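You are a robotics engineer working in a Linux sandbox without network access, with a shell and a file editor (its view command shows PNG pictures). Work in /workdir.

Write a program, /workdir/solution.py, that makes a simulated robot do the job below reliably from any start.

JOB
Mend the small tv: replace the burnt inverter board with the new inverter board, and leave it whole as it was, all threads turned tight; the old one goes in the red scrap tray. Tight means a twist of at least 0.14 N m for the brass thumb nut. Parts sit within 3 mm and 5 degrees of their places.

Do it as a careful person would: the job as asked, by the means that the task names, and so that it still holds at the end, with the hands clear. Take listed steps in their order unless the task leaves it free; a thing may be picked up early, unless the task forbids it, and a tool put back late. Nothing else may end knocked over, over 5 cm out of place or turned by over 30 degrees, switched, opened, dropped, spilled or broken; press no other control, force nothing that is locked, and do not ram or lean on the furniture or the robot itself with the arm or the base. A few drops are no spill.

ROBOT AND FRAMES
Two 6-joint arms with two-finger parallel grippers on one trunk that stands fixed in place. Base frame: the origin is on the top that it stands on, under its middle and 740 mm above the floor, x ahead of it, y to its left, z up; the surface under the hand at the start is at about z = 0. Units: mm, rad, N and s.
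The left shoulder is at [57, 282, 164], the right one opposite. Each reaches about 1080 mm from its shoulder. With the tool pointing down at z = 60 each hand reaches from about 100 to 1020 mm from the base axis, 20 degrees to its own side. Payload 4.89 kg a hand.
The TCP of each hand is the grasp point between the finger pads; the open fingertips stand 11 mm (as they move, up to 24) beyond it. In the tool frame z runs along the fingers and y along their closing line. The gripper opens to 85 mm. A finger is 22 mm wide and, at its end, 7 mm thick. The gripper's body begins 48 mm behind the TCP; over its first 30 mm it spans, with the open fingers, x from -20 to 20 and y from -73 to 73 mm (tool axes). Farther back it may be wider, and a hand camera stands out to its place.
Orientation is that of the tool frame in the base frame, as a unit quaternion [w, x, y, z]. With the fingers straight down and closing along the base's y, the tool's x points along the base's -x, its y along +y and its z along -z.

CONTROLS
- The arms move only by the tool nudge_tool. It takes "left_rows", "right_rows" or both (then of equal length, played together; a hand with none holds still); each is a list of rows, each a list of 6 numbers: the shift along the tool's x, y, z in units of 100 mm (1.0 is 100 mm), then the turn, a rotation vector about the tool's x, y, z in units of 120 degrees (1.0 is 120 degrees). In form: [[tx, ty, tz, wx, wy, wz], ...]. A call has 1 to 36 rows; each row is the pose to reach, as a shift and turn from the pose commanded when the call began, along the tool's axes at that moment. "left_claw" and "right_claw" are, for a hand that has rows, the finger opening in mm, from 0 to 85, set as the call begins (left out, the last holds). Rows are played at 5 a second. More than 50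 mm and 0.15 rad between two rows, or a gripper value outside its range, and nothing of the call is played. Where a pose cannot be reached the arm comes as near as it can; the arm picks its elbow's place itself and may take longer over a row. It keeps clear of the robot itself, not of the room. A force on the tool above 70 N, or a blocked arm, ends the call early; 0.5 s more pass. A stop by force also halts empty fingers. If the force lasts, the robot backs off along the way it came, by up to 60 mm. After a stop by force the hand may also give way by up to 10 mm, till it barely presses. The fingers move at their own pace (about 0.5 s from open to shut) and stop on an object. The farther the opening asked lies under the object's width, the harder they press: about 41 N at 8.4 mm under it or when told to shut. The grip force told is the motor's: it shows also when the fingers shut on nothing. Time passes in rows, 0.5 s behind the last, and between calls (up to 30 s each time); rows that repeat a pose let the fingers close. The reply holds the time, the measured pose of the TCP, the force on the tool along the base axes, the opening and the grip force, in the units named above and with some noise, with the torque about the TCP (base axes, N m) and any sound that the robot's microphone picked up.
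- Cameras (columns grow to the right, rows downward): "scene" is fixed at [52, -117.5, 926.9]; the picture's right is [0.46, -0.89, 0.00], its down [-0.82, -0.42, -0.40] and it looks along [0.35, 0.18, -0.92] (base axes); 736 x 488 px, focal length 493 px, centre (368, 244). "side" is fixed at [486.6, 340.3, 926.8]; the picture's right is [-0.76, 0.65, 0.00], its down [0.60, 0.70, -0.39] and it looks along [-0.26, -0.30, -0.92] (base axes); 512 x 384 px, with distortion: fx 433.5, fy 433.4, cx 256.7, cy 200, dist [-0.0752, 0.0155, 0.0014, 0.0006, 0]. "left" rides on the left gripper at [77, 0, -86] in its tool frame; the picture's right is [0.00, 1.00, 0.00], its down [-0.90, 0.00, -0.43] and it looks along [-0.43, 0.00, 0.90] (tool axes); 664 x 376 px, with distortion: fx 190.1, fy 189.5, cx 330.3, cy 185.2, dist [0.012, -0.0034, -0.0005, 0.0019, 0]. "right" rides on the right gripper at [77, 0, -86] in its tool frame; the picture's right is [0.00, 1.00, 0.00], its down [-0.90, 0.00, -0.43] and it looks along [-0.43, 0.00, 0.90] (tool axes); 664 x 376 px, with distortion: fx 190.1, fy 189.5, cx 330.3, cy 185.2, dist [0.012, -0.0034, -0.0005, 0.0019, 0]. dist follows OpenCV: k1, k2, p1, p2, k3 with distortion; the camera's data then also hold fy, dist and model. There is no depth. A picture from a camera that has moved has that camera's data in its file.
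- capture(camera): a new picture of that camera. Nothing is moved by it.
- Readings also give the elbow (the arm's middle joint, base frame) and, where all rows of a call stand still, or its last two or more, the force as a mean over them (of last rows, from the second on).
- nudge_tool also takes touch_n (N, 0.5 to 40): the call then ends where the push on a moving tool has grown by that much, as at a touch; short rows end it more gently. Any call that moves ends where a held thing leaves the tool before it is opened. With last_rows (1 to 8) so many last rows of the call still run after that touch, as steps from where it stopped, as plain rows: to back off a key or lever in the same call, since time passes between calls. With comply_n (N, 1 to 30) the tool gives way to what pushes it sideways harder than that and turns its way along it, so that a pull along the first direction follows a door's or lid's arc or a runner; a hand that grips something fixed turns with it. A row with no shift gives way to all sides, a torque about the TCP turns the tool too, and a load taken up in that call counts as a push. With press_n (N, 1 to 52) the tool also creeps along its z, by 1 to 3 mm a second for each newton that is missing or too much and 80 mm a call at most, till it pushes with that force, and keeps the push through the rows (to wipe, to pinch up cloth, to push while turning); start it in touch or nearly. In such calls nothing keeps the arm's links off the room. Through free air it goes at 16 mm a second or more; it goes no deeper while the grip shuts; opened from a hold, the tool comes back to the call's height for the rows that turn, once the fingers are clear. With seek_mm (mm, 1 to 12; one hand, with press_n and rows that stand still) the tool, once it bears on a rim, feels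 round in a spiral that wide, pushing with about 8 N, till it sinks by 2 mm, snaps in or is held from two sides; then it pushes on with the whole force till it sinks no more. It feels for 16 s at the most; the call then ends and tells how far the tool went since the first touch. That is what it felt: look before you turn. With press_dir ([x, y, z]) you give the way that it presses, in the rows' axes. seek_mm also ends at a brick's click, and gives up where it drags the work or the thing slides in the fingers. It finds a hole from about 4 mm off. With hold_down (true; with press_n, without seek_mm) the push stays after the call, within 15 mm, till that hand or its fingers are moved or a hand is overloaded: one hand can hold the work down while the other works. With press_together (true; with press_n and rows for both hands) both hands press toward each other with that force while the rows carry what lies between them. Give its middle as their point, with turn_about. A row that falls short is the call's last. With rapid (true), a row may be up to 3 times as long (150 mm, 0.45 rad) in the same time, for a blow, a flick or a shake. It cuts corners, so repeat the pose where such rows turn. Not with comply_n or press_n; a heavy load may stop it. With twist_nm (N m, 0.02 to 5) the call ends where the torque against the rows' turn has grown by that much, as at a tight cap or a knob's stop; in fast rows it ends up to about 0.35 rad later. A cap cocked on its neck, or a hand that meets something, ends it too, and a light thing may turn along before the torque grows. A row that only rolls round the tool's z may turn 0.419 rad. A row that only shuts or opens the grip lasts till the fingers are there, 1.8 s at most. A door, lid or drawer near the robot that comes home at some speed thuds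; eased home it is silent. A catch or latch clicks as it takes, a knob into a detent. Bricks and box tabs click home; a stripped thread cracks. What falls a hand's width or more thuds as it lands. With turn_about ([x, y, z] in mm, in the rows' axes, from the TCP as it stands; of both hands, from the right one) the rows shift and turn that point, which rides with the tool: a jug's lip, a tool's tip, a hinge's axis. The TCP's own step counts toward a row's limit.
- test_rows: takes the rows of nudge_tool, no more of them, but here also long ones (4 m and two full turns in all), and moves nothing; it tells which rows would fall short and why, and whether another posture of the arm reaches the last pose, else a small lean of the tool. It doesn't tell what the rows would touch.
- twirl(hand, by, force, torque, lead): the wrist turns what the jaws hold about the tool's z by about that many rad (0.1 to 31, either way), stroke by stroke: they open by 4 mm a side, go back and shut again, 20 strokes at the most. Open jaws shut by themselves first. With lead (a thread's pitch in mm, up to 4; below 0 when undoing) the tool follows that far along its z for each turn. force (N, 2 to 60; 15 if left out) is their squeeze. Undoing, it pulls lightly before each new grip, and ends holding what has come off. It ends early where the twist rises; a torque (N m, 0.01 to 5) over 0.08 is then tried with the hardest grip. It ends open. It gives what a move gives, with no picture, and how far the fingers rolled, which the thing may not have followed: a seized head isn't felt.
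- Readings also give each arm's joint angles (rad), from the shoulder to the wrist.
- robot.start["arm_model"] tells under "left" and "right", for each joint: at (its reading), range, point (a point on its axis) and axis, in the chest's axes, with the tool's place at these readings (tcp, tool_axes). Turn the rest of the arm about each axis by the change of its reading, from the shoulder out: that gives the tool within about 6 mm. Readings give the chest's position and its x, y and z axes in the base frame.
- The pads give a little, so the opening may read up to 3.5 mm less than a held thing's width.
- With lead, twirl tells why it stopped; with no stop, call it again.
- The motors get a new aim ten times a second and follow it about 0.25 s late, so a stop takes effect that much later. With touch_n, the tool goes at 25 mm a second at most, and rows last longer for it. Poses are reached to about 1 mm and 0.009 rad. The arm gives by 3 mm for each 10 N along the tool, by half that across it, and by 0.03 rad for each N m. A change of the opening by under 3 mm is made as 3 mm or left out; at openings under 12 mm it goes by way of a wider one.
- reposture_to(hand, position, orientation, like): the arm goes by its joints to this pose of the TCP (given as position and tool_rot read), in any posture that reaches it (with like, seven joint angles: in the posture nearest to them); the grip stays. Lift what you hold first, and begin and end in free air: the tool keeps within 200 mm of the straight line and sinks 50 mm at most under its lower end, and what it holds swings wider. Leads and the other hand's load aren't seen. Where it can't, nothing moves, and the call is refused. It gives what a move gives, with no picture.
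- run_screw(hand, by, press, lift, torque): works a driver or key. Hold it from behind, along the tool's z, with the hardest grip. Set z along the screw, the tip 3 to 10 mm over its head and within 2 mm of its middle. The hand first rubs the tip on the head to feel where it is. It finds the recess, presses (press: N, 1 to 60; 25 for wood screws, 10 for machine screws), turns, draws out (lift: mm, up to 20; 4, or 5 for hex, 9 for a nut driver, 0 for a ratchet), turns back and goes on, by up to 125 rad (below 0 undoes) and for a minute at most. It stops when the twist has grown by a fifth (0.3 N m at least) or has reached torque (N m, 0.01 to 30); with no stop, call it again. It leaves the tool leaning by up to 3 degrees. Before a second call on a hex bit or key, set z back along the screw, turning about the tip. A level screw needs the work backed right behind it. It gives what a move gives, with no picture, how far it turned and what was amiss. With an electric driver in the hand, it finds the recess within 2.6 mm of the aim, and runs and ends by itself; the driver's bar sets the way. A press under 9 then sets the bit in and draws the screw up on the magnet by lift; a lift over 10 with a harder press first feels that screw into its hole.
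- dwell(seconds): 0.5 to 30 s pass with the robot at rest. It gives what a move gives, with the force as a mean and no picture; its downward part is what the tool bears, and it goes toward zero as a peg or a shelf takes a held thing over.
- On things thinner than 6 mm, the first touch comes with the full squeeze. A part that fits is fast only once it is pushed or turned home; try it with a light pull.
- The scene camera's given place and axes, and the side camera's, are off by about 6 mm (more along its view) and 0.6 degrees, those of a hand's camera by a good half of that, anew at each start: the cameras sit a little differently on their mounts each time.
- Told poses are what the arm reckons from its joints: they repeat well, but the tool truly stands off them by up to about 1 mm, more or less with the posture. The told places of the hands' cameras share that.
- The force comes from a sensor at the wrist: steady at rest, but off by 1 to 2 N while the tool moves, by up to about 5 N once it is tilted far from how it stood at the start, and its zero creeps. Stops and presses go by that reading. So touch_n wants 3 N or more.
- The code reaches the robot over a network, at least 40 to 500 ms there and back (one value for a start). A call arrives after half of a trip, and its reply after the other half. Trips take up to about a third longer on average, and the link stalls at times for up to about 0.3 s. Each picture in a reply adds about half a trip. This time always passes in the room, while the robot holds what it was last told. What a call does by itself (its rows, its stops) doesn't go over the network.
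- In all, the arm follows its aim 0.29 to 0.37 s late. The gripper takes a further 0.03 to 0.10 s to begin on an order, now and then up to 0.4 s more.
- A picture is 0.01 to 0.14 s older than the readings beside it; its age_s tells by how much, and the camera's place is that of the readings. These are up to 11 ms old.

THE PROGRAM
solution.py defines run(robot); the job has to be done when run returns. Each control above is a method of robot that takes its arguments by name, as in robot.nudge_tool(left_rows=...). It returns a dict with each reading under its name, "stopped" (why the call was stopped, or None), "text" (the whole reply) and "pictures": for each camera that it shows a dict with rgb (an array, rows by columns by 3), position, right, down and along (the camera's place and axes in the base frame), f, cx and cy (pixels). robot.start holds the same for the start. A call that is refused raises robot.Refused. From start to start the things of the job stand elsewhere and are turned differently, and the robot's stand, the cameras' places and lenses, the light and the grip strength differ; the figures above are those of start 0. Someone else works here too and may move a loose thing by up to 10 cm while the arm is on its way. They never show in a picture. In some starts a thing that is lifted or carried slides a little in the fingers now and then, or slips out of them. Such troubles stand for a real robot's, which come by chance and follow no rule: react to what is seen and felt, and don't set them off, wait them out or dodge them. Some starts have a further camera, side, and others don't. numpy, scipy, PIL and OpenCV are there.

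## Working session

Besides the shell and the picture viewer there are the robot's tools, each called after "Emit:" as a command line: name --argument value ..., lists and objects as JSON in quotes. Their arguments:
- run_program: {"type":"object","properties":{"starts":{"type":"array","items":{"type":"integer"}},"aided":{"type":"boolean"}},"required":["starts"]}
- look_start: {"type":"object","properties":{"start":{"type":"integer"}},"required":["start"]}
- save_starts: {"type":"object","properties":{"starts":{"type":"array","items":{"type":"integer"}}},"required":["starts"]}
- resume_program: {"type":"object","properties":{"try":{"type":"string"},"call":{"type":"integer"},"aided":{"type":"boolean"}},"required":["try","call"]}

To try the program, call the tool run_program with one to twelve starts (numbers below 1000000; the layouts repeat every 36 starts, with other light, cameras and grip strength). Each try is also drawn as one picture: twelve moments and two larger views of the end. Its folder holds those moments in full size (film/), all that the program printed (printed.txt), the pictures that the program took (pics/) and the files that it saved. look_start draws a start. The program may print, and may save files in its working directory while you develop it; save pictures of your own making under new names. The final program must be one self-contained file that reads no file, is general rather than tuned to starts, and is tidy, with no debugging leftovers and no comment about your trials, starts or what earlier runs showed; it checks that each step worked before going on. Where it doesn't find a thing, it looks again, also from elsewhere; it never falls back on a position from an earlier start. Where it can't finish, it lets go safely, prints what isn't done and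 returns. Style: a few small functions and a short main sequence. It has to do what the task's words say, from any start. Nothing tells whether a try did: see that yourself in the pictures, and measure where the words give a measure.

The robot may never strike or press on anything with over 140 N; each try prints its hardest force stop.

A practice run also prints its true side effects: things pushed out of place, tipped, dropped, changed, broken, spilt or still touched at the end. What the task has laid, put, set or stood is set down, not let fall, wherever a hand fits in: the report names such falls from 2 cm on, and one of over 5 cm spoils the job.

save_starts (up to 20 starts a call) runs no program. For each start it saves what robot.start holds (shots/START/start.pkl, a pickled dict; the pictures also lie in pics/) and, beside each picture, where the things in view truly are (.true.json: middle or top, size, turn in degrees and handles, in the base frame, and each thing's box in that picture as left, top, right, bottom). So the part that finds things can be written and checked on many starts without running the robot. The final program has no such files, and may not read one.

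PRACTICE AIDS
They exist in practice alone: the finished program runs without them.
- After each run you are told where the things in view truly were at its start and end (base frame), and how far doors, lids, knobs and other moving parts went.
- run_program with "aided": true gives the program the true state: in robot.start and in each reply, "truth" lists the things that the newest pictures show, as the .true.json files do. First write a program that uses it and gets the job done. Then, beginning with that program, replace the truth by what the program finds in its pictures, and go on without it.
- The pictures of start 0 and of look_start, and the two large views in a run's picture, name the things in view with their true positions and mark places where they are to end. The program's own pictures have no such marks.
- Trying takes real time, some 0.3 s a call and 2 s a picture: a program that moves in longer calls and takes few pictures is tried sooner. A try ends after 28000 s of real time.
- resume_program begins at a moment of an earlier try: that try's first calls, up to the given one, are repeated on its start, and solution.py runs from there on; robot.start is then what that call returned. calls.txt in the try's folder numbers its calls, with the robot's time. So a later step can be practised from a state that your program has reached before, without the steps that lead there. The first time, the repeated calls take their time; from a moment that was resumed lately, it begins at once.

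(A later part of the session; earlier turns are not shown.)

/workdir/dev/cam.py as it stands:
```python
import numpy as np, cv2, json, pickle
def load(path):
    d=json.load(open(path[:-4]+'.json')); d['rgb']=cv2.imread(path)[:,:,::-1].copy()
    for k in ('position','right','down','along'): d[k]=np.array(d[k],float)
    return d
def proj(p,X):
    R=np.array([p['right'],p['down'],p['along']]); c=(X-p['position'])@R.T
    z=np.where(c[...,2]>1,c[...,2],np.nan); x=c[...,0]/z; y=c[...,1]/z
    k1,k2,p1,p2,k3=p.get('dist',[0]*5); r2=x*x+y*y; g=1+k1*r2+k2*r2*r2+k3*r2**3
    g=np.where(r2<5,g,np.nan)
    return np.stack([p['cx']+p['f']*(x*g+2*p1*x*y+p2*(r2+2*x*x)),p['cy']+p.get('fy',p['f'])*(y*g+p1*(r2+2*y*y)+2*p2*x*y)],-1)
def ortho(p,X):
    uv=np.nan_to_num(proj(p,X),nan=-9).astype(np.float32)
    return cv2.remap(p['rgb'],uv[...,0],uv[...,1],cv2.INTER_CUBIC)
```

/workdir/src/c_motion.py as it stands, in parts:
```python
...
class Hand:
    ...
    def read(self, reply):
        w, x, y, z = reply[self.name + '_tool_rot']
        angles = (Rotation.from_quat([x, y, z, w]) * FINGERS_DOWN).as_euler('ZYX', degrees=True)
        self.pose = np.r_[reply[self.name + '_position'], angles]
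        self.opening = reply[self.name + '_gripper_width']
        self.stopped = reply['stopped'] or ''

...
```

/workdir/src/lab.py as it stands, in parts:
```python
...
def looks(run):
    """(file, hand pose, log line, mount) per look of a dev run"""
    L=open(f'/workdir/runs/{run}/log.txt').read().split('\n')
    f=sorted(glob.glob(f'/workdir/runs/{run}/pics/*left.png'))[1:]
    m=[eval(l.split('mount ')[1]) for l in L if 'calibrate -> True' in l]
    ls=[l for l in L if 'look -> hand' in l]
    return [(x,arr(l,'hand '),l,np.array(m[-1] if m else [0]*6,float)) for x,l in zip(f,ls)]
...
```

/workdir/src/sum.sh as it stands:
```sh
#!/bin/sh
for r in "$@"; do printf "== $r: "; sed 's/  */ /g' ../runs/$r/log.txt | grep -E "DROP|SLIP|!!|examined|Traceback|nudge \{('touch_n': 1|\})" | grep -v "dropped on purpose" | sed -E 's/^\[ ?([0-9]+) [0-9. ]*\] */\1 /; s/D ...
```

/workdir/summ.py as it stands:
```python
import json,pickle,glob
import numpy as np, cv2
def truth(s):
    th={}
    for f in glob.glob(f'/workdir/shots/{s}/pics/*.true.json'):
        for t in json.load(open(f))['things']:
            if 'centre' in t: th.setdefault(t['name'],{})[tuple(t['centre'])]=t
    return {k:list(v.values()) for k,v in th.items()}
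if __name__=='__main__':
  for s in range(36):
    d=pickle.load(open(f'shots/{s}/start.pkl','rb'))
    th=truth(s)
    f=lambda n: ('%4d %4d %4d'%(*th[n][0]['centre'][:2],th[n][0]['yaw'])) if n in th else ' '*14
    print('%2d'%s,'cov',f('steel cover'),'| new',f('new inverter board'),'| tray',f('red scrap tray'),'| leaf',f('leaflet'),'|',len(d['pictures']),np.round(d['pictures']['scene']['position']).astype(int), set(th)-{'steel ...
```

Emit:
run_program --starts '[272,273,275,256,276,269,261,265]' --aided true

```text
start 272: the program ran to its end; ended at 1563 s after 466 calls; force stops 0; side effects: none; picture: runs/036_start272/film.png
truly, at the start (base frame, mm): small television middle [294.0, 19.0, 32.0], turned -29.0 degrees; new inverter board middle [187.0, 432.0, 7.0], turned 52.0 degrees; insulating frame middle [270.0, -25.0, 46.0], turned -29.0 degrees; steel cover middle [270.0, -25.0, 59.0], turned -29.0 degrees; brass thumb nut middle [224.0, 0.0, 61.0], turned -29.0 degrees; brass thumb nut middle [315.0, -50.0, 61.0], turned -29.0 degrees; burnt inverter board middle [270.0, -25.0, 44.0], turned -29.0 degrees; red scrap tray top [416.0, 415.0, 4.0], turned -97.0 degrees; red scrap tray middle [416.0, 415.0, 13.0], turned -97.0 degrees; leaflet middle [623.0, 101.0, 133.0], turned -87.0 degrees
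truly, at the end (base frame, mm): small television middle [292.0, 20.0, 32.0], turned -30.0 degrees; new inverter board middle [267.0, -23.0, 44.0], turned -30.0 degrees; insulating frame middle [268.0, -23.0, 46.0], turned -30.0 degrees; steel cover middle [267.0, -23.0, 59.0], turned -30.0 degrees; brass thumb nut middle [222.0, 3.0, 61.0], turned 174.0 degrees; brass thumb nut middle [313.0, -49.0, 61.0], turned -70.0 degrees; burnt inverter board middle [417.0, 415.0, 11.0], turned 83.0 degrees; red scrap tray top [416.0, 415.0, 4.0], turned -97.0 degrees; leaflet middle [623.0, 101.0, 133.0], turned -87.0 degrees
The TV is mended.
clock 1562.5 real 1783

start 273: the program ran to its end; ended at 2084 s after 752 calls; force stops 0; side effects: none; picture: runs/036_start273/film.png
truly, at the start (base frame, mm): small television middle [263.0, -116.0, 32.0], turned -44.0 degrees; new inverter board middle [144.0, 291.0, 7.0], turned 6.0 degrees; insulating frame middle [228.0, -152.0, 46.0], turned -44.0 degrees; steel cover middle [228.0, -152.0, 59.0], turned -44.0 degrees; brass thumb nut middle [191.0, -116.0, 61.0], turned -44.0 degrees; brass thumb nut middle [266.0, -188.0, 61.0], turned -44.0 degrees; burnt inverter board middle [228.0, -152.0, 44.0], turned -44.0 degrees; red scrap tray top [424.0, 225.0, 4.0], turned -89.0 degrees; leaflet middle [604.0, 16.0, 133.0], turned -90.0 degrees; red scrap tray middle [424.0, 225.0, 13.0], turned -89.0 degrees
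truly, at the end (base frame, mm): small television middle [262.0, -115.0, 32.0], turned -44.0 degrees; new inverter board middle [228.0, -151.0, 44.0], turned -44.0 degrees; insulating frame middle [228.0, -151.0, 46.0], turned -44.0 degrees; steel cover middle [228.0, -151.0, 59.0], turned -45.0 degrees; brass thumb nut middle [190.0, -114.0, 61.0], turned 123.0 degrees; brass thumb nut middle [265.0, -187.0, 61.0], turned 43.0 degrees; burnt inverter board middle [424.0, 225.0, 11.0], turned 91.0 degrees; red scrap tray top [424.0, 225.0, 4.0], turned -89.0 degrees; leaflet middle [604.0, 16.0, 133.0], turned -90.0 degrees
The TV is mended.
clock 2083.9 real 2249

start 275: the program ran to its end; ended at 1381 s after 428 calls; force stops 0; side effects: none; picture: runs/036_start275/film.png
truly, at the start (base frame, mm): small television middle [291.0, 40.0, 32.0], turned -98.0 degrees; new inverter board middle [145.0, 284.0, 7.0], turned -12.0 degrees; insulating frame middle [241.0, 47.0, 46.0], turned -98.0 degrees; steel cover middle [241.0, 47.0, 59.0], turned -98.0 degrees; brass thumb nut middle [249.0, 99.0, 61.0], turned -98.0 degrees; brass thumb nut middle [234.0, -4.0, 61.0], turned -98.0 degrees; burnt inverter board middle [241.0, 47.0, 44.0], turned -98.0 degrees; red scrap tray top [322.0, 456.0, 4.0], turned -63.0 degrees; leaflet middle [577.0, 34.0, 133.0], turned -94.0 degrees; red scrap tray middle [322.0, 456.0, 13.0], turned -63.0 degrees
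truly, at the end (base frame, mm): small television middle [289.0, 41.0, 32.0], turned -98.0 degrees; insulating frame middle [240.0, 49.0, 46.0], turned -98.0 degrees; steel cover middle [239.0, 48.0, 59.0], turned -98.0 degrees; brass thumb nut middle [247.0, 100.0, 61.0], turned -51.0 degrees; brass thumb nut middle [232.0, -3.0, 61.0], turned -135.0 degrees; red scrap tray top [322.0, 456.0, 4.0], turned -63.0 degrees; leaflet middle [577.0, 34.0, 133.0], turned -94.0 degrees
The TV is mended.
clock 1380.8 real 1579

start 256: the program ran to its end; ended at 1398 s after 404 calls; force stops 0; side effects: none; picture: runs/036_start256/film.png
truly, at the start (base frame, mm): small television middle [192.0, -2.0, 32.0], turned -95.0 degrees; new inverter board middle [-46.0, 160.0, 7.0], turned 73.0 degrees; insulating frame middle [142.0, 3.0, 46.0], turned -95.0 degrees; steel cover middle [142.0, 3.0, 59.0], turned -95.0 degrees; brass thumb nut middle [147.0, 55.0, 61.0], turned -95.0 degrees; brass thumb nut middle [138.0, -49.0, 61.0], turned -95.0 degrees; burnt inverter board middle [142.0, 3.0, 44.0], turned -95.0 degrees; red scrap tray top [277.0, 360.0, 4.0], turned -98.0 degrees; leaflet middle [469.0, 131.0, 133.0], turned -88.0 degrees; red scrap tray middle [277.0, 360.0, 13.0], turned -98.0 degrees
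truly, at the end (base frame, mm): small television middle [190.0, 0.0, 32.0], turned -96.0 degrees; new inverter board middle [140.0, 4.0, 44.0], turned -95.0 degrees; insulating frame middle [140.0, 4.0, 46.0], turned -96.0 degrees; steel cover middle [140.0, 5.0, 59.0], turned -96.0 degrees; brass thumb nut middle [145.0, 56.0, 61.0], turned -136.0 degrees; brass thumb nut middle [135.0, -47.0, 61.0], turned 43.0 degrees; burnt inverter board middle [299.0, 359.0, 11.0], turned 82.0 degrees; red scrap tray top [277.0, 361.0, 4.0], turned -97.0 degrees; leaflet middle [469.0, 131.0, 133.0], turned -88.0 degrees
The TV is mended.
clock 1398.3 real 1658

start 276: the program ran to its end; ended at 1883 s after 609 calls; force stops 0; side effects: none; picture: runs/036_start276/film.png
truly, at the start (base frame, mm): small television middle [240.0, -89.0, 32.0], turned -87.0 degrees; new inverter board middle [44.0, 85.0, 7.0], turned 179.0 degrees; insulating frame middle [190.0, -92.0, 46.0], turned -87.0 degrees; steel cover middle [190.0, -92.0, 59.0], turned -87.0 degrees; brass thumb nut middle [187.0, -40.0, 61.0], turned -87.0 degrees; brass thumb nut middle [193.0, -144.0, 61.0], turned -87.0 degrees; burnt inverter board middle [190.0, -92.0, 44.0], turned -87.0 degrees; red scrap tray top [332.0, 243.0, 4.0], turned -96.0 degrees; leaflet middle [586.0, 9.0, 133.0], turned -99.0 degrees; red scrap tray middle [332.0, 243.0, 13.0], turned -96.0 degrees
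truly, at the end (base frame, mm): small television middle [238.0, -87.0, 32.0], turned -87.0 degrees; new inverter board middle [188.0, -90.0, 44.0], turned -87.0 degrees; insulating frame middle [189.0, -91.0, 46.0], turned -87.0 degrees; steel cover middle [188.0, -90.0, 59.0], turned -86.0 degrees; brass thumb nut middle [185.0, -38.0, 61.0], turned 173.0 degrees; brass thumb nut middle [191.0, -142.0, 61.0], turned 55.0 degrees; burnt inverter board middle [331.0, 242.0, 11.0], turned -96.0 degrees; red scrap tray top [332.0, 243.0, 4.0], turned -96.0 degrees; leaflet middle [586.0, 9.0, 133.0], turned -99.0 degrees
The TV is mended.
clock 1883.0 real 2169

start 269: the program ran to its end; ended at 1900 s after 554 calls; force stops 0; side effects: none; picture: runs/036_start269/film.png
truly, at the start (base frame, mm): small television middle [214.0, -147.0, 32.0], turned -96.0 degrees; new inverter board middle [0.0, 178.0, 7.0], turned -82.0 degrees; insulating frame middle [164.0, -142.0, 46.0], turned -96.0 degrees; steel cover middle [164.0, -142.0, 59.0], turned -96.0 degrees; brass thumb nut middle [170.0, -90.0, 61.0], turned -96.0 degrees; brass thumb nut middle [159.0, -193.0, 61.0], turned -96.0 degrees; burnt inverter board middle [164.0, -142.0, 44.0], turned -96.0 degrees; red scrap tray top [251.0, 168.0, 4.0], turned 13.0 degrees; leaflet middle [474.0, 106.0, 133.0], turned -91.0 degrees; red scrap tray middle [251.0, 168.0, 13.0], turned 13.0 degrees
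truly, at the end (base frame, mm): small television middle [213.0, -146.0, 32.0], turned -96.0 degrees; new inverter board middle [163.0, -141.0, 44.0], turned -96.0 degrees; insulating frame middle [163.0, -140.0, 46.0], turned -96.0 degrees; steel cover middle [163.0, -140.0, 59.0], turned -96.0 degrees; brass thumb nut middle [169.0, -89.0, 61.0], turned -54.0 degrees; brass thumb nut middle [157.0, -192.0, 61.0], turned -166.0 degrees; burnt inverter board middle [252.0, 168.0, 11.0], turned -168.0 degrees; red scrap tray top [251.0, 168.0, 4.0], turned 13.0 degrees; red scrap tray middle [251.0, 168.0, 13.0], turned 13.0 degrees
The TV is mended.
clock 1900.3 real 2042

start 261: the program ran to its end; ended at 1568 s after 443 calls; force stops 0; side effects: none; picture: runs/036_start261/film.png
truly, at the start (base frame, mm): small television middle [214.0, -123.0, 32.0], turned -76.0 degrees; new inverter board middle [44.0, 247.0, 7.0], turned -112.0 degrees; insulating frame middle [165.0, -135.0, 46.0], turned -76.0 degrees; steel cover middle [165.0, -135.0, 59.0], turned -76.0 degrees; brass thumb nut middle [153.0, -85.0, 61.0], turned -76.0 degrees; brass thumb nut middle [177.0, -186.0, 61.0], turned -76.0 degrees; red scrap tray top [280.0, 243.0, 4.0], turned -90.0 degrees; leaflet middle [478.0, -14.0, 133.0], turned -93.0 degrees; red scrap tray middle [280.0, 243.0, 13.0], turned -90.0 degrees
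truly, at the end (base frame, mm): small television middle [213.0, -123.0, 32.0], turned -76.0 degrees; new inverter board middle [214.0, -123.0, 37.0], turned -74.0 degrees; insulating frame middle [121.0, 105.0, 8.0], turned 35.0 degrees; steel cover middle [237.0, -361.0, 6.0], turned 22.0 degrees; brass thumb nut middle [154.0, -44.0, 37.0], turned 7.0 degrees; brass thumb nut middle [196.0, -220.0, 37.0], turned -22.0 degrees; burnt inverter board middle [281.0, 243.0, 11.0], turned -90.0 degrees; red scrap tray top [281.0, 243.0, 4.0], turned -90.0 degrees; red scrap tray middle [281.0, 243.0, 13.0], turned -90.0 degrees
Stopped: the new board is nowhere to be seen. Not done: mounting the new board; mounting the insulating frame; mounting the steel cover; fastening a thumb nut; fastening a thumb nut.
clock 1567.6 real 1834

start 265: the program ran to its end; ended at 1750 s after 560 calls; force stops 0; side effects: none; picture: runs/036_start265/film.png
truly, at the start (base frame, mm): small television middle [262.0, -129.0, 32.0], turned -116.0 degrees; new inverter board middle [145.0, 147.0, 7.0], turned -177.0 degrees; insulating frame middle [217.0, -107.0, 46.0], turned -116.0 degrees; steel cover middle [217.0, -107.0, 59.0], turned -116.0 degrees; brass thumb nut middle [240.0, -60.0, 61.0], turned -116.0 degrees; brass thumb nut middle [194.0, -154.0, 61.0], turned -116.0 degrees; red scrap tray top [350.0, 236.0, 4.0], turned -60.0 degrees; leaflet middle [605.0, -69.0, 133.0], turned -95.0 degrees; red scrap tray middle [350.0, 236.0, 13.0], turned -60.0 degrees
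truly, at the end (base frame, mm): small television middle [260.0, -126.0, 32.0], turned -116.0 degrees; new inverter board middle [215.0, -105.0, 44.0], turned -116.0 degrees; insulating frame middle [215.0, -103.0, 46.0], turned -117.0 degrees; steel cover middle [215.0, -104.0, 59.0], turned -116.0 degrees; brass thumb nut middle [238.0, -57.0, 61.0], turned -155.0 degrees; brass thumb nut middle [192.0, -150.0, 61.0], turned 173.0 degrees; burnt inverter board middle [350.0, 236.0, 11.0], turned 120.0 degrees; red scrap tray top [350.0, 236.0, 4.0], turned -60.0 degrees; leaflet middle [605.0, -69.0, 133.0], turned -95.0 degrees
The TV is mended.
clock 1750.2 real 1941
```

```bash
cd /workdir/src; ./sum.sh $(cd ../runs; ls -d 036*) | cut -c1-700; grep -n "new board" ../runs/036_start261/log.txt | sed 's/  */ /g' | tail -22 | cut -c1-190; cat > t33.py <<'EOF'
exec(open('lab.py').read())
L=looks('036_start261')
n=[i for i,k in enumerate(L) if k[1][2]<180][-14:]
ims=[cv2.imread(L[i][0]) for i in (n[0],n[3],n[6],n[9])]
cv2.imwrite('/workdir/pics/z.png',np.vstack([np.hstack(ims[:2]),np.hstack(ims[2:])]))
EOF
python3 t33.py
```

```text
== 036_start256: 77 DROP travel nut (90,9);92 ex 0 true z37 t0;166 DROP travel burnt board (-282,121);181 ex z7 t0;219 DROP travel new board (-135,-41);234 ex z20 t35;264 DROP travel frame (66,21);279 ex z50 t6;326 DROP travel nut (-51,0);341 ex 0 true z37 t0;
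== 036_start261: 54 DROP travel nut (-70,4);69 ex 180 true z37 t180;100 ex 180 true z37 t180;119 DROP travel nut (80,6);134 ex 0 true z37 t0;161 DROP lift cover (-0,-0);176 ex z59 t0;206 DROP travel frame (-157,12);221 ex z51 t0;251 DROP travel burnt board (-312,137);266 ex z20 t35;322 SLIP;322 !part slipped out of the fingers;337 ex None true [214, -123, 37] -74 tilt 180;349 ex None true [214, -123, 37] -74 tilt 180;361 ex None true [214, -123, 37] -74 tilt 180;373 ex z37 t180;380 !new board did not come up with the fingers;398 ex None true [214, -123, 37] -74 tilt 180;416 ex None true [214, -123, 37] -74 tilt 180;428 ex None true [214, -123, 37] -74 tilt 180;442 !! find DeadEnd the new boa
== 036_start265: 77 DROP travel nut (89,10);92 ex 0 true z41 t90;104 ex 0 true z41 t90;116 ex 0 true z41 t90;128 ex 0 true z41 t90;140 ex 0 true z41 t90;152 ex 90 true z41 t90;180 ex 90 true z42 t90;210 DROP travel frame (33,62);225 ex z44 t3;252 DROP lift burnt board (-0,-0);267 ex z44 t0;296 DROP lift new board (-197,-175);311 ex z7 t0;341 DROP travel frame (69,149);356 ex z18 t26;386 DROP travel cover (-66,-85);401 ex z21 t14;459 DROP lift nut (91,10);474 ex 90 true z42 t90;504 ex 90 true z11 t90;
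== 036_start269: 54 DROP travel nut (-90,10);69 ex 180 true z37 t180;100 ex 180 true z37 t180;119 DROP travel nut (89,10);134 ex 0 true z37 t0;161 DROP lift cover (-0,0);176 ex z59 t0;243 SLIP;243 !part slipped out of the fingers;258 ex z7 t0;288 DROP travel frame (-261,-78);303 ex z8 t0;330 DROP lift cover (-471,115);345 ex z6 t0;373 DROP lift nut (-90,9);388 ex 180 true z37 t180;418 ex 180 true z7 t180;447 ex 90 true z12 t90;507 DROP travel nut (52,0);522 ex 0 true z37 t0;
== 036_start272: 97 DROP travel cover (3,-86);112 ex z17 t20;142 DROP travel frame (105,-130);157 ex z19 t29;248 !frame did not come up with the fingers;263 ex z8 t0;310 DROP travel nut (-51,-0);325 ex 180 true z37 t180;357 ex 180 true z7 t180;386 ex 90 true z12 t90;
== 036_start273: 54 DROP travel nut (-65,2);69 ex 0 true z37 t0;108 DROP travel nut (68,4);123 ex 180 true z37 t180;151 ex 180 true z37 t180;164 DROP travel cover (54,-50);179 ex z16 t25;192 SLIP;192 !part slipped out of the fingers;207 ex z6 t0;235 DROP lift frame (0,0);250 ex z46 t0;277 DROP lift burnt board (-0,-0);292 ex z44 t0;325 !new board did not come up with the fingers;340 ex z7 t0;409 DROP travel cover (77,-70);424 ex z6 t0;430 !met above the cover;445 ex z6 t0;494 DROP travel nut (-51,0);509 ex 180 true z37 t180;539 ex 180 true z7 t180;569 ex 90 true z12 t90;630 DROP lift nut (89,8);645 ex 180 true z37 t180;675 ex 180 true z7 t180;704 ex 90 true z12 t90;
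== 036_start275: 51 DROP lift nut (-52,0);66 ex 0 true z66 t0;104 DROP travel nut (90,10);119 ex 0 true z37 t0;166 DROP travel frame (-218,14);181 ex z19 t27;211 DROP lift burnt board (-0,0);226 ex z44 t0;299 DROP travel frame (-95,-64);314 ex z13 t12;
== 036_start276: 54 DROP travel nut (-89,10);69 ex 90 true z41 t90;97 ex 90 true z42 t90;150 DROP travel frame (239,201);165 ex z8 t0;195 DROP travel burnt board (-294,60);216 ex z7 t0;246 DROP travel new board (-198,-81);261 ex z7 t0;268 !new board did not come up with the fingers;283 ex z7 t0;333 DROP travel frame (12,7);348 ex z45 t13;395 DROP travel cover (183,38);410 ex z6 t0;416 !met above the cover;431 ex z6 t0;495 ex 90 true z12 t90;559 DROP travel nut (51,0);574 ex 0 true z37 t0;
213:[301 991.2] put new board[ 45. 247. 0. -112.3 0. 0. ] aside 
216:[306 997.8] seen_in_hand -> new board [-37.4 148.5 79.8 5.8 -1.6 -0. ] moved [ 1.7 1.1 0.5 -0. -1.5 -0. ] agree 0.80 true [-39, 148, 86] 6 tilt 0
220:[311 1008.5] seen_as_before -> new board [-38.2 146.5 0. 6.2 0. 0. ] agree [0.96] true [-40, 146, 7] 6 tilt 0
222:[313 1008.5] pick new board[-38.2 146.5 0. 6.2 0. 0. ] G[ 0. 0. 26.3 0. 0. 0. ] 
224:[315 1011.9] seen_as_before -> new board [-38.7 146.3 0. 6.2 0. 0. ] agree [0.94] true [-40, 146, 7] 6 tilt 0
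227:[319 1025.9] put new board[-38.7 146.3 0. 6.2 0. 0. ] on_studs 
230:[322 1034.6] recover new board[-38.7 146.3 0. 6.2 0. 0. ] 
233:[325 1037.2] find new board[ 167.1 -134.1 82.3 -76.1 0. 0. ] 
238:[337 1065.5] examined -> new board None true [214, -123, 37] -74 tilt 180
243:[349 1105.0] examined -> new board None true [214, -123, 37] -74 tilt 180
248:[361 1141.6] examined -> new board None true [214, -123, 37] -74 tilt 180
253:[373 1185.3] examined -> new board [ 215.4 -122. 42.8 106.1 0.1 0.2] agree [0.6, 0.64, 0.63] true [214, -123, 37] -74 tilt 180
254:[373 1185.3] bring new board[ 215.4 -122. 42.8 106.1 0.1 0.2] on_studs 
256:[375 1185.3] pick new board[ 215.4 -122. 42.8 106.1 0.1 0.2] G[ 0. 0. 26.3 180. 0. 0. ] 
258:[377 1199.4] seen_as_before -> new board [ 215.8 -122.4 42.8 106. 0.1 0.2] agree [0.63] true [214, -123, 37] -74 tilt 180
261:[380 1206.0] !! pick Trouble the new board did not come up with the fingers
262:[380 1206.0] recover new board[ 215.8 -122.4 42.8 106. 0.1 0.2] 
265:[383 1209.0] find new board[ 215.3 -121.9 42.8 105.8 0.1 0.2] 
271:[398 1248.0] examined -> new board None true [214, -123, 37] -74 tilt 180
278:[416 1313.3] examined -> new board None true [214, -123, 37] -74 tilt 180
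283:[428 1359.5] examined -> new board None true [214, -123, 37] -74 tilt 180
288:[442 1505.4] !! find DeadEnd the new board is nowhere to be seen
```

View /workdir/pics/z.png

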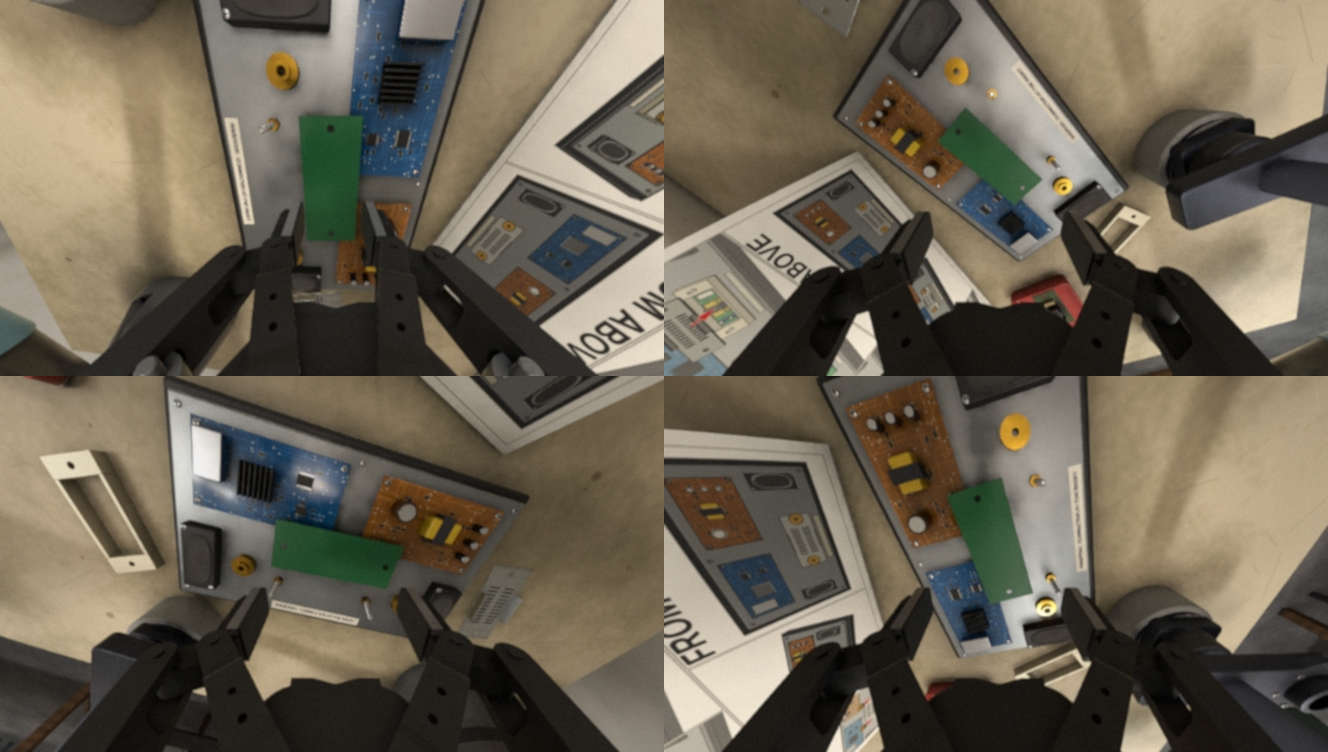

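```bash
cd /workdir/src; for a in "273 316 340" "273 424 446" "276 261 283" "276 410 432" "272 240 264"; do set -- $a; echo "== $1"; awk -v a=$2 -v b=$3 '{n=substr($0,2,3)+0} n>=a&&n<=b' ../runs/036_start$1/log.txt | sed 's/  */ /g' | grep -E "examined|choose|seen_as_before -> [^T]|come_down|grip|nudge|!!" | cut -c1-175; done
```

```text
== 273
[320 947.9] choose_grasp -> G[ -0. -5.5 28.7 -90. 20. 0. ] aside
[322 966.4] seen_as_before -> new board [144.5 290.3 0. 6.3 0. 0. ] agree [0.94] true [144, 291, 7] 6 tilt 0
[324 975.0] come_down_on -> 0.5 at [145.1 285.3 30.6 -83.8 20.2 0.1]
[325 976.1] grip -> 32 22.0
[325 976.1] !! pick Trouble the new board did not come up with the fingers
[340 1012.3] examined -> new board [108.3 211.6 -0.1 6.8 0.2 -0.3] agree [0.92, 0.93, 0.88] true [108, 212, 7] 7 tilt 0
== 273
[424 1182.5] examined -> steel cover [ 234.3 -290. -0.3 124.7 -0.3 1.1] agree [0.98, 0.86, 0.79] true [234, -289, 6] -55 tilt 0
[426 1182.5] choose_grasp -> G[ 0. 0. 22.3 0. 0. 0. ] on_studs
[428 1196.5] seen_as_before -> steel cover [ 234.3 -290.6 -0.3 -55.6 0.3 -1.1] agree [0.87] true [234, -289, 6] -55 tilt 0
[430 1203.4] !! come_down_on Trouble the fingers met something above the steel cover
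[445 1232.1] examined -> steel cover [ 234.4 -290. -0.1 124.6 -0.2 1.1] agree [0.97, 0.87, 0.79] true [234, -289, 6] -55 tilt 0
== 276
[261 895.0] examined -> new board [ 73.5 118.8 -0.3 -173.7 0.1 0.2] agree [0.89, 0.88, 0.95] true [74, 119, 7] -174 tilt 0
[263 895.0] choose_grasp -> G[ 0. 0. 26.3 0. 0. 0. ] on_studs
[265 906.9] seen_as_before -> new board [ 73.2 118.8 -0.3 -173.7 0.1 0.2] agree [0.92] true [74, 119, 7] -174 tilt 0
[267 913.8] come_down_on -> 0.1 at [ 73.4 118.7 26.1 -173.7 -0.1 0.2]
[268 915.0] grip -> 26 15.8
[268 915.0] !! pick Trouble the new board did not come up with the fingers
[283 944.8] examined -> new board [ 13.5 79.8 -0.4 -174.3 -0. 0.1] agree [0.88, 0.88, 0.97] true [14, 79, 7] -174 tilt 0
== 276
[410 1211.5] examined -> steel cover [ 244.5 -298. 0.2 -171.4 -0. 1.4] agree [0.85, 0.88, 0.96] true [245, -298, 6] 9 tilt 0
[412 1211.5] choose_grasp -> G[ 0. 0. 22.3 0. 0. 0. ] on_studs
[414 1227.1] seen_as_before -> steel cover [ 244.6 -297.4 0.2 -171.2 0. -1.4] agree [0.85] true [245, -298, 6] 9 tilt 0
[416 1233.9] !! come_down_on Trouble the fingers met something above the steel cover
[431 1262.1] examined -> steel cover [ 244.6 -298.1 -0.2 -171.4 0. 1.4] agree [0.87, 0.83, 0.94] true [245, -298, 6] 9 tilt 0
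== 272
[241 834.9] seen_as_before -> new board [267.3 -23. 37. -29.7 0. 0. ] agree [0.87] true [267, -24, 44] -30 tilt 0
[243 834.9] choose_grasp -> G[ 0. 0. 22.8 0. 0. 0. ] on_studs
[245 845.3] seen_as_before -> insulating frame [ 297.4 -218.4 0. 31.3 0. 0. ] agree [0.77] true [298, -219, 8] 31 tilt 0
[247 852.5] come_down_on -> 4.0 at [ 298.1 -219.2 26.7 31.2 0.1 -0.4]
[248 853.8] grip -> 50 40.0
[248 853.8] !! pick Trouble the insulating frame did not come up with the fingers
[263 884.1] examined -> insulating frame [ 284.3 -295.7 -1.2 28.7 0.1 0.1] agree [1.0, 0.88, 0.88] true [284, -297, 8] 29 tilt 0
```

```bash
cd /workdir/src && ls -la && cat mk.sh && wc -l *.py
```

```text
total 452
drwxr-xr-x 8 agent agent   4096 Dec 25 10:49 .
drwxr-xr-x 8 agent agent   4096 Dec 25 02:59 ..
-rw-r--r-- 1 agent agent   1517 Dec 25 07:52 a_head.py
-rw-r--r-- 1 agent agent  10131 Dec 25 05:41 b_vision.py
-rwxr-xr-x 1 agent agent    374 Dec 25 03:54 brief.sh
-rw-r--r-- 1 agent agent   8417 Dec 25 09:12 c_motion.py
-rw-r--r-- 1 agent agent  13987 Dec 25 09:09 d_things.py
-rw-r--r-- 1 agent agent   4059 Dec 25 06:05 dev.py
-rw-r--r-- 1 agent agent    314 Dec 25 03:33 dev2.py
-rw-r--r-- 1 agent agent   1135 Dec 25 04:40 dev3.py
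-rw-r--r-- 1 agent agent    668 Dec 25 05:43 dev4.py
-rw-r--r-- 1 agent agent    764 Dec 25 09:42 dev5.py
-rw-r--r-- 1 agent agent   1003 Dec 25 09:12 dev6.py
-rw-r--r-- 1 agent agent    440 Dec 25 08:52 dev7.py
-rw-r--r-- 1 agent agent    356 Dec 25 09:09 dev8.py
-rw-r--r-- 1 agent agent 134056 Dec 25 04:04 ds.pkl
-rw-r--r-- 1 agent agent   1789 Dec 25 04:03 ds.py
-rw-r--r-- 1 agent agent  23721 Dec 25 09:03 e_job.py
-rwxr-xr-x 1 agent agent    199 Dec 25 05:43 ev.sh
drwxr-xr-x 2 agent agent   4096 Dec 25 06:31 good1
drwxr-xr-x 2 agent agent   4096 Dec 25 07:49 good2
drwxr-xr-x 2 agent agent   4096 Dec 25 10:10 good3
-rw-r--r-- 1 agent agent   1020 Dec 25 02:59 guard.py
-rw-r--r-- 1 agent agent   2079 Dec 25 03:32 lab.py
-rw-r--r-- 1 agent agent    762 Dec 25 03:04 m1.pkl
-rw-r--r-- 1 agent agent    762 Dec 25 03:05 m2.pkl
-rwxr-xr-x 1 agent agent    367 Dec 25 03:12 mk.sh
-rw-r--r-- 1 agent agent  10886 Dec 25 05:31 nuts.pkl
drwxr-xr-x 2 agent agent   4096 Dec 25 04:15 old1
drwxr-xr-x 2 agent agent   4096 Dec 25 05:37 old2
drwxr-xr-x 2 agent agent   4096 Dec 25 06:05 old3
-rwxr-xr-x 1 agent agent    752 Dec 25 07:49 sum.sh
-rw-r--r-- 1 agent agent   1147 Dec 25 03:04 t1.py
-rw-r--r-- 1 agent agent    634 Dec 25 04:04 t10.py
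-rw-r--r-- 1 agent agent    769 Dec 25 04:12 t11.py
-rw-r--r-- 1 agent agent    810 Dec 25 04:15 t12.py
-rw-r--r-- 1 agent agent    896 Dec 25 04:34 t13.py
-rw-r--r-- 1 agent agent    689 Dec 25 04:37 t14.py
-rw-r--r-- 1 agent agent   3920 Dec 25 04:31 t15.py
-rw-r--r-- 1 agent agent    871 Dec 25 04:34 t16.py
-rw-r--r-- 1 agent agent    627 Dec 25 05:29 t17.py
-rw-r--r-- 1 agent agent   1301 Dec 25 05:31 t18.py
-rw-r--r-- 1 agent agent    675 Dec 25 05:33 t19.py
-rw-r--r-- 1 agent agent   1759 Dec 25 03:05 t2.py
-rw-r--r-- 1 agent agent    611 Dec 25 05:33 t20.py
-rw-r--r-- 1 agent agent    846 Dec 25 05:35 t21.py
-rw-r--r-- 1 agent agent    740 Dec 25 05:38 t22.py
-rw-r--r-- 1 agent agent    623 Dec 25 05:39 t23.py
-rw-r--r-- 1 agent agent   1178 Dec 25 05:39 t24.py
-rw-r--r-- 1 agent agent   1725 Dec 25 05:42 t25.py
-rw-r--r-- 1 agent agent    334 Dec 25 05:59 t26.py
-rw-r--r-- 1 agent agent   1518 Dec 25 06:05 t27.py
-rw-r--r-- 1 agent agent   1339 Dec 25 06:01 t28.py
-rw-r--r-- 1 agent agent    810 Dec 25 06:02 t29.py
-rw-r--r-- 1 agent agent   1646 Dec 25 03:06 t3.py
-rw-r--r-- 1 agent agent   1134 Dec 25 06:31 t30.py
-rw-r--r-- 1 agent agent   1164 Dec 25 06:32 t31.py
-rw-r--r-- 1 agent agent    784 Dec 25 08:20 t32.py
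-rw-r--r-- 1 agent agent    246 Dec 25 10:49 t33.py
-rw-r--r-- 1 agent agent   1009 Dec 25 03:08 t4.py
-rw-r--r-- 1 agent agent   1007 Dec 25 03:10 t5.py
-rw-r--r-- 1 agent agent    859 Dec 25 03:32 t6.py
-rw-r--r-- 1 agent agent   1480 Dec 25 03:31 t7.py
-rw-r--r-- 1 agent agent   1173 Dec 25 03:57 t8.py
-rw-r--r-- 1 agent agent    796 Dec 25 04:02 t9.py
-rw-r--r-- 1 agent agent   2483 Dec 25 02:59 x1.py
-rw-r--r-- 1 agent agent   1012 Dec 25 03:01 x2.py
#!/bin/sh
cd /workdir/src
if [ "$1" = final ]; then cat a_head.py b_vision.py c_motion.py d_things.py e_job.py | sed -e :a -e '/^\n*$/{$d;N;ba' -e '}' > ../solution.py
else cat a_head.py b_vision.py c_motion.py d_things.py e_job.py guard.py dev.py $1 > ../solution.py; fi
python3 -c "import ast;ast.parse(open('/workdir/solution.py').read())" && wc -l ../solution.py
    65 a_head.py
   179 b_vision.py
   191 c_motion.py
   263 d_things.py
    78 dev.py
    12 dev2.py
    23 dev3.py
    12 dev4.py
    15 dev5.py
    16 dev6.py
     9 dev7.py
     9 dev8.py
    29 ds.py
   469 e_job.py
    22 guard.py
    36 lab.py
    18 t1.py
     8 t10.py
    15 t11.py
    13 t12.py
    12 t13.py
    11 t14.py
    59 t15.py
    15 t16.py
    11 t17.py
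    25 t18.py
    13 t19.py
    22 t2.py
     9 t20.py
    17 t21.py
    10 t22.py
    12 t23.py
    19 t24.py
    20 t25.py
     7 t26.py
    28 t27.py
    19 t28.py
    16 t29.py
    20 t3.py
    20 t30.py
    17 t31.py
    18 t32.py
     5 t33.py
    19 t4.py
    17 t5.py
    15 t6.py
    22 t7.py
    20 t8.py
    14 t9.py
    45 x1.py
    22 x2.py
  2061 total
```

```bash
cd /workdir/src && cat a_head.py b_vision.py
```

```text
"""Replace the burnt inverter board of the small TV, working with the left hand and its camera.

A pose is (x, y, z, yaw, pitch, roll) in mm and degrees. A hand's pose has all
angles at zero when its fingers point down and close along the base's y.
"""
import contextlib
import functools
import itertools
from collections import Counter
from dataclasses import dataclass, field, replace

import cv2
import numpy as np
from scipy.optimize import least_squares
from scipy.spatial.transform import Rotation


class Trouble(Exception):
    """A step did not work and may be tried again."""


class DeadEnd(Exception):
    """The job cannot go on."""


# ---------------------------------------------------------------- poses

def pose(x=0, y=0, z=0, yaw=0, pitch=0, roll=0):
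    return np.array([x, y, z, yaw, pitch, roll], float)


def attitude(p):
    return Rotation.from_euler('ZYX', p[3:], degrees=True)


def placed(p, points):
    return attitude(p).apply(points) + p[:3]


def compose(a, b):
    """The pose that is b in the frame of a."""
    return np.r_[placed(a, b[:3]), (attitude(a) * attitude(b)).as_euler('ZYX', degrees=True)]


def inverse(p):
    back = attitude(p).inv()
    return np.r_[-back.apply(p[:3]), back.as_euler('ZYX', degrees=True)]


def at_height(p, z):
    return np.r_[p[:2], z, p[3:]]


def wrap(angle):
    return (angle + 180) % 360 - 180


def apart(a, b):
    return np.linalg.norm(a[:3] - b[:3])


def tilt(p):
    return np.degrees(np.arccos(np.prod(np.cos(np.radians(p[4:])))))


# ---------------------------------------------------------------- seeing

# Colour contrasts (weights of red, green, blue) by which an outline's inside stands out.
LIGHT, DARK, ANY = (.33, .33, .33), (-.33, -.33, -.33), (0, 0, 0)
BLUE, WARM, GREEN, OLIVE, RED = (-.45, 0, .45), (.45, 0, -.45), (-.6, .6, 0), (-.6, .6, -.3), (.4, -.4, 0)
CELL = 3.0     # mm, in views that are redrawn from above
AGREED = 0.62  # the share of a thing's edges that must show for it to count as seen


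def box(x0, x1, y0, y1, z, contrast, wall=0):
    """A rectangle's edge points: rows of x, y, z, outward normal, height of the wall below, contrast."""
    corners = np.array([(x0, y0), (x1, y0), (x1, y1), (x0, y1), (x0, y0)], float)
    rows = []
    for a, b, normal in zip(corners, corners[1:], [(0, -1), (1, 0), (0, 1), (-1, 0)]):
        for point in np.linspace(a, b, round(np.linalg.norm(b - a) / 3) + 1)[1:-1]:
            rows.append([*point, z, *normal, 0, wall, *contrast])
    return np.array(rows)


def ring(x, y, radius, z, contrast, wall=0):
    """A circle's edge points."""
    turns = np.linspace(0, 2 * np.pi, max(12, round(3 * radius)), endpoint=False)
    return np.array([[x + radius * np.cos(t), y + radius * np.sin(t), z, np.cos(t), np.sin(t), 0, wall, *contrast]
                     for t in turns])


class View:
    """A picture. The mount is the camera's shift (mm) and turn (degrees) from where it is told to be."""

    def __init__(self, picture, mount):
        self.picture, self.mount = picture, mount
        self.rgb = cv2.GaussianBlur(picture['rgb'].astype(np.float32), (0, 0), 0.7)
        self.clear = np.zeros(self.rgb.shape[:2], np.uint8)
        self.clear[4:-4, 4:-4] = 1

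    def hide_fingers(self, tcp, opening):
        middle = self.project(tcp)
        finger = np.array([(0.72 * opening, -41), (opening + 22, -41), (opening + 30, 0), (opening + 85, 0),
                           (opening + 245, 150), (0, 150), (0, 52), (0.72 * opening, 52)])
        for side in (1, -1):
            cv2.fillPoly(self.clear, [np.int32(middle + finger * (side, 1))], 0)

    def project(self, points, mount=None):
        p, mount = self.picture, self.mount if mount is None else mount
        ray = (points - p['position']) @ np.array([p['right'], p['down'], p['along']]).T - mount[:3]
        ray = ray @ Rotation.from_rotvec(mount[3:], degrees=True).as_matrix()
        x, y = np.moveaxis(np.clip(ray[..., :2] / np.maximum(ray[..., 2:], 1), -2.2, 2.2), -1, 0)
        k1, k2, p1, p2, k3 = p.get('dist', np.zeros(5))
        r2 = x * x + y * y
        gain = 1 + r2 * (k1 + r2 * (k2 + r2 * k3))
        u = x * gain + 2 * p1 * x * y + p2 * (r2 + 2 * x * x)
        v = y * gain + 2 * p2 * x * y + p1 * (r2 + 2 * y * y)
        return np.stack([p['cx'] + p['f'] * u, p['cy'] + p.get('fy', p['f']) * v], -1)

    def hide(self, points):
        """Leave out the part of the picture that these points span."""
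        cv2.fillConvexPoly(self.clear, cv2.convexHull(np.int32(self.project(points))), 0)

    def shows(self, px):
        u, v = np.moveaxis(np.clip(px, 0, np.array(self.clear.shape[::-1]) - 1).astype(int), -1, 0)
        return self.clear[v, u] > 0

    def sample(self, px):
        return cv2.remap(self.rgb, np.float32(px), None, cv2.INTER_CUBIC, borderMode=cv2.BORDER_REPLICATE)

    def from_above(self, xs, ys, z):
        """The colours on a level grid, and which of them are in view."""
        px = self.project(np.stack(np.broadcast_arrays(xs[None], ys[:, None], z), -1))
        return self.sample(px), self.shows(px)

    def outline(self, shape, at):
        """The shape's edge points, each at the foot of its wall if that faces the camera."""
        sight = placed(inverse(at), self.picture['position']) - shape[:, :3]
        return shape[:, :3] - np.outer(shape[:, 6] * ((sight * shape[:, 3:6]).sum(1) > 0), [0, 0, 1])

    def edges(self, shape, at, reach):
        """Per point of the shape: the edge within reach pixels, its normal, its strength and how far off it is."""
        points = self.outline(shape, at)
        px, along, out = (self.project(placed(at, points + 0.5 * step))
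                          for step in (0, np.cross([0, 0, 1], shape[:, 3:6]), shape[:, 3:6]))
        along = (along - px) / (np.linalg.norm(along - px, axis=1, keepdims=True) + 1e-9)
        normal = np.c_[-along[:, 1], along[:, 0]]
        normal *= np.sign((normal * (out - px)).sum(1, keepdims=True))
        steps = np.arange(-reach - 1, reach + 1.1, 0.5)
        strip = px[:, None] + steps[:, None] * normal[:, None]
        profile = sum(self.sample(strip + k * along[:, None]) for k in (-0.8, 0, 0.8)) / 3
        drop, contrast = profile[:, :-2] - profile[:, 2:], shape[:, None, 7:]
        slope = np.where(contrast.any(2), (drop * contrast).sum(2), np.sqrt((drop ** 2).mean(2)))
        before, here, after, steps = slope[:, :-2], slope[:, 1:-1], slope[:, 2:], steps[2:-2]
        peaks = np.where((here >= before) & (here > after) & (here > 0), here, 0)
        best = np.arange(len(px)), (np.sqrt(peaks) * np.exp(-(steps / reach) ** 2)).argmax(1)
        bend = np.minimum(before[best] - 2 * here[best] + after[best], -1e-6)
        offset = steps[best[1]] + np.clip(0.25 * (before[best] - after[best]) / bend, -.5, .5)
        return px + offset[:, None] * normal, normal, np.where(self.shows(px), peaks[best], np.nan), offset


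def fit(shape, views, starts, slack, reaches=(4, 3, 2, 2)):
    """Lay the shape's edges on those of the views, from a first guess of its pose in each. The slack tells
    how far each number of the pose may stray; six more numbers let the views' camera mount move too."""
    first = np.r_[starts[0], views[0].mount]
    state, free = first.copy(), np.flatnonzero(slack)
    stiffness = 1 / np.array(slack, float)[free] ** 2
    for reach in reaches:
        outlines = [view.outline(shape, start) for view, start in zip(views, starts)]
        found = [view.edges(shape, start, reach) for view, start in zip(views, starts)]
        edge, normal, strength, _ = map(np.concatenate, zip(*found))
        trust = np.clip(np.nan_to_num(strength) / 5, 0, 1) + 1e-9

        def misses(trial):
            px = [view.project(placed(trial[:6], points), trial[6:]) for view, points in zip(views, outlines)]
            return ((np.vstack(px) - edge) * normal).sum(1)

        for _ in range(4):
            miss = misses(state)
            rates = np.array([(misses(state + 0.01 * np.eye(12)[i]) - miss) / 0.01 for i in free])
            scale = max(0.3 * reach, 1.5 * np.average(abs(miss), weights=trust))
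            weighted = rates * trust / (1 + (miss / scale) ** 2) ** 2
            state[free] -= np.linalg.solve(weighted @ rates.T + np.diag(stiffness),
                                           weighted @ miss + stiffness * (state - first)[free])
        views[0].mount[:], starts = state[6:], [state[:6]] * len(views)
    return state[:6]


def agreement(shape, view, at):
    """The share of the shape's edges in view that the picture bears out."""
    _, _, strength, offset = view.edges(shape, at, 2)
    return np.sum((strength > 2.5) & (abs(offset) < 0.8)) / max(np.isfinite(strength).sum(), 0.5 * len(shape))


def best_fit(shape, views, starts, slack, reaches=(4, 3, 2, 2)):
    """The best fit from several starts, or None if the views bear none of them out."""
    fits = [fit(shape, views, [start] * len(views), slack, reaches) for start in starts]
    scores = [np.mean([agreement(shape, view, p) for view in views]) for p in fits]
    return fits[np.argmax(scores)] if max(scores, default=0) > AGREED else None


def search(shape, view, around, span, stances, count=5):
    """The poses within span of a place at which the shape's edges best meet like ones in the view.
    Each stance, a pose that gives height and slant only, is tried at every place and yaw."""
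    shape = shape[np.linspace(0, len(shape) - 1, min(len(shape), 90)).astype(int)]
    margin, cells = int(np.linalg.norm(shape[:, :3], axis=1).max() / CELL) + 1, int(2 * span / CELL) + 1
    steps = np.arange(-margin, cells + margin, 0.5) * CELL - span

    @functools.cache
    def slopes(level):
        colours, seen = view.from_above(around[0] + steps, around[1] + steps, level * CELL)
        colours = cv2.GaussianBlur(np.log(np.maximum(colours, 0) + 20), (0, 0), 0.7)
        return [cv2.Sobel(colours, -1, *axis) * seen[..., None] for axis in ((1, 0), (0, 1))]

    @functools.cache
    def votes(level, contrast, direction):
        """Where such an edge shows, counting for less among many like it."""
        gx, gy = (cv2.transform(slope, np.float32([contrast if any(contrast) else LIGHT])) for slope in slopes(level))
        c, s = np.float32([np.cos(direction * np.pi / 8), np.sin(direction * np.pi / 8)])
        inward = -(gx * c + gy * s) if any(contrast) else abs(gx * c + gy * s)
        met = np.maximum(inward - 1.5 * abs(gx * s - gy * c), 0) / (cv2.magnitude(gx, gy) + 0.15)
        met = cv2.dilate(met, np.ones((3, 3)))[::2, ::2]
        return met - cv2.GaussianBlur(met, (0, 0), 3)

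    tries = [stance + pose(yaw=yaw) for stance in stances for yaw in np.arange(-180, 180, 3)]
    best, winner = np.zeros((cells, cells), np.float32), np.zeros((cells, cells), int)
    contrasts = [tuple(row) for row in shape[:, 7:].tolist()]
    for number, at in enumerate(tries):
        corners = np.rint(placed(at, shape[:, :3]) / CELL).astype(int) + (margin, margin, 0)
        normals = attitude(at).apply(shape[:, 3:6])
        directions = np.rint(np.arctan2(normals[:, 1], normals[:, 0]) * 8 / np.pi) % 16
        score = np.zeros_like(best)
        for (i, j, level), contrast, direction in zip(corners.tolist(), contrasts, directions.tolist()):
            score += votes(level, contrast, direction)[j:j + cells, i:i + cells]
        winner[score > best] = number
        np.maximum(best, score, out=best)
    found = []
    for _ in range(count):
        cell = cv2.minMaxLoc(best)[3]
        found.append(tries[winner[cell[::-1]]] + pose(*(around[:2] + CELL * np.array(cell) - span)))
        cv2.circle(best, cell, 3, 0, -1)
    return found
```

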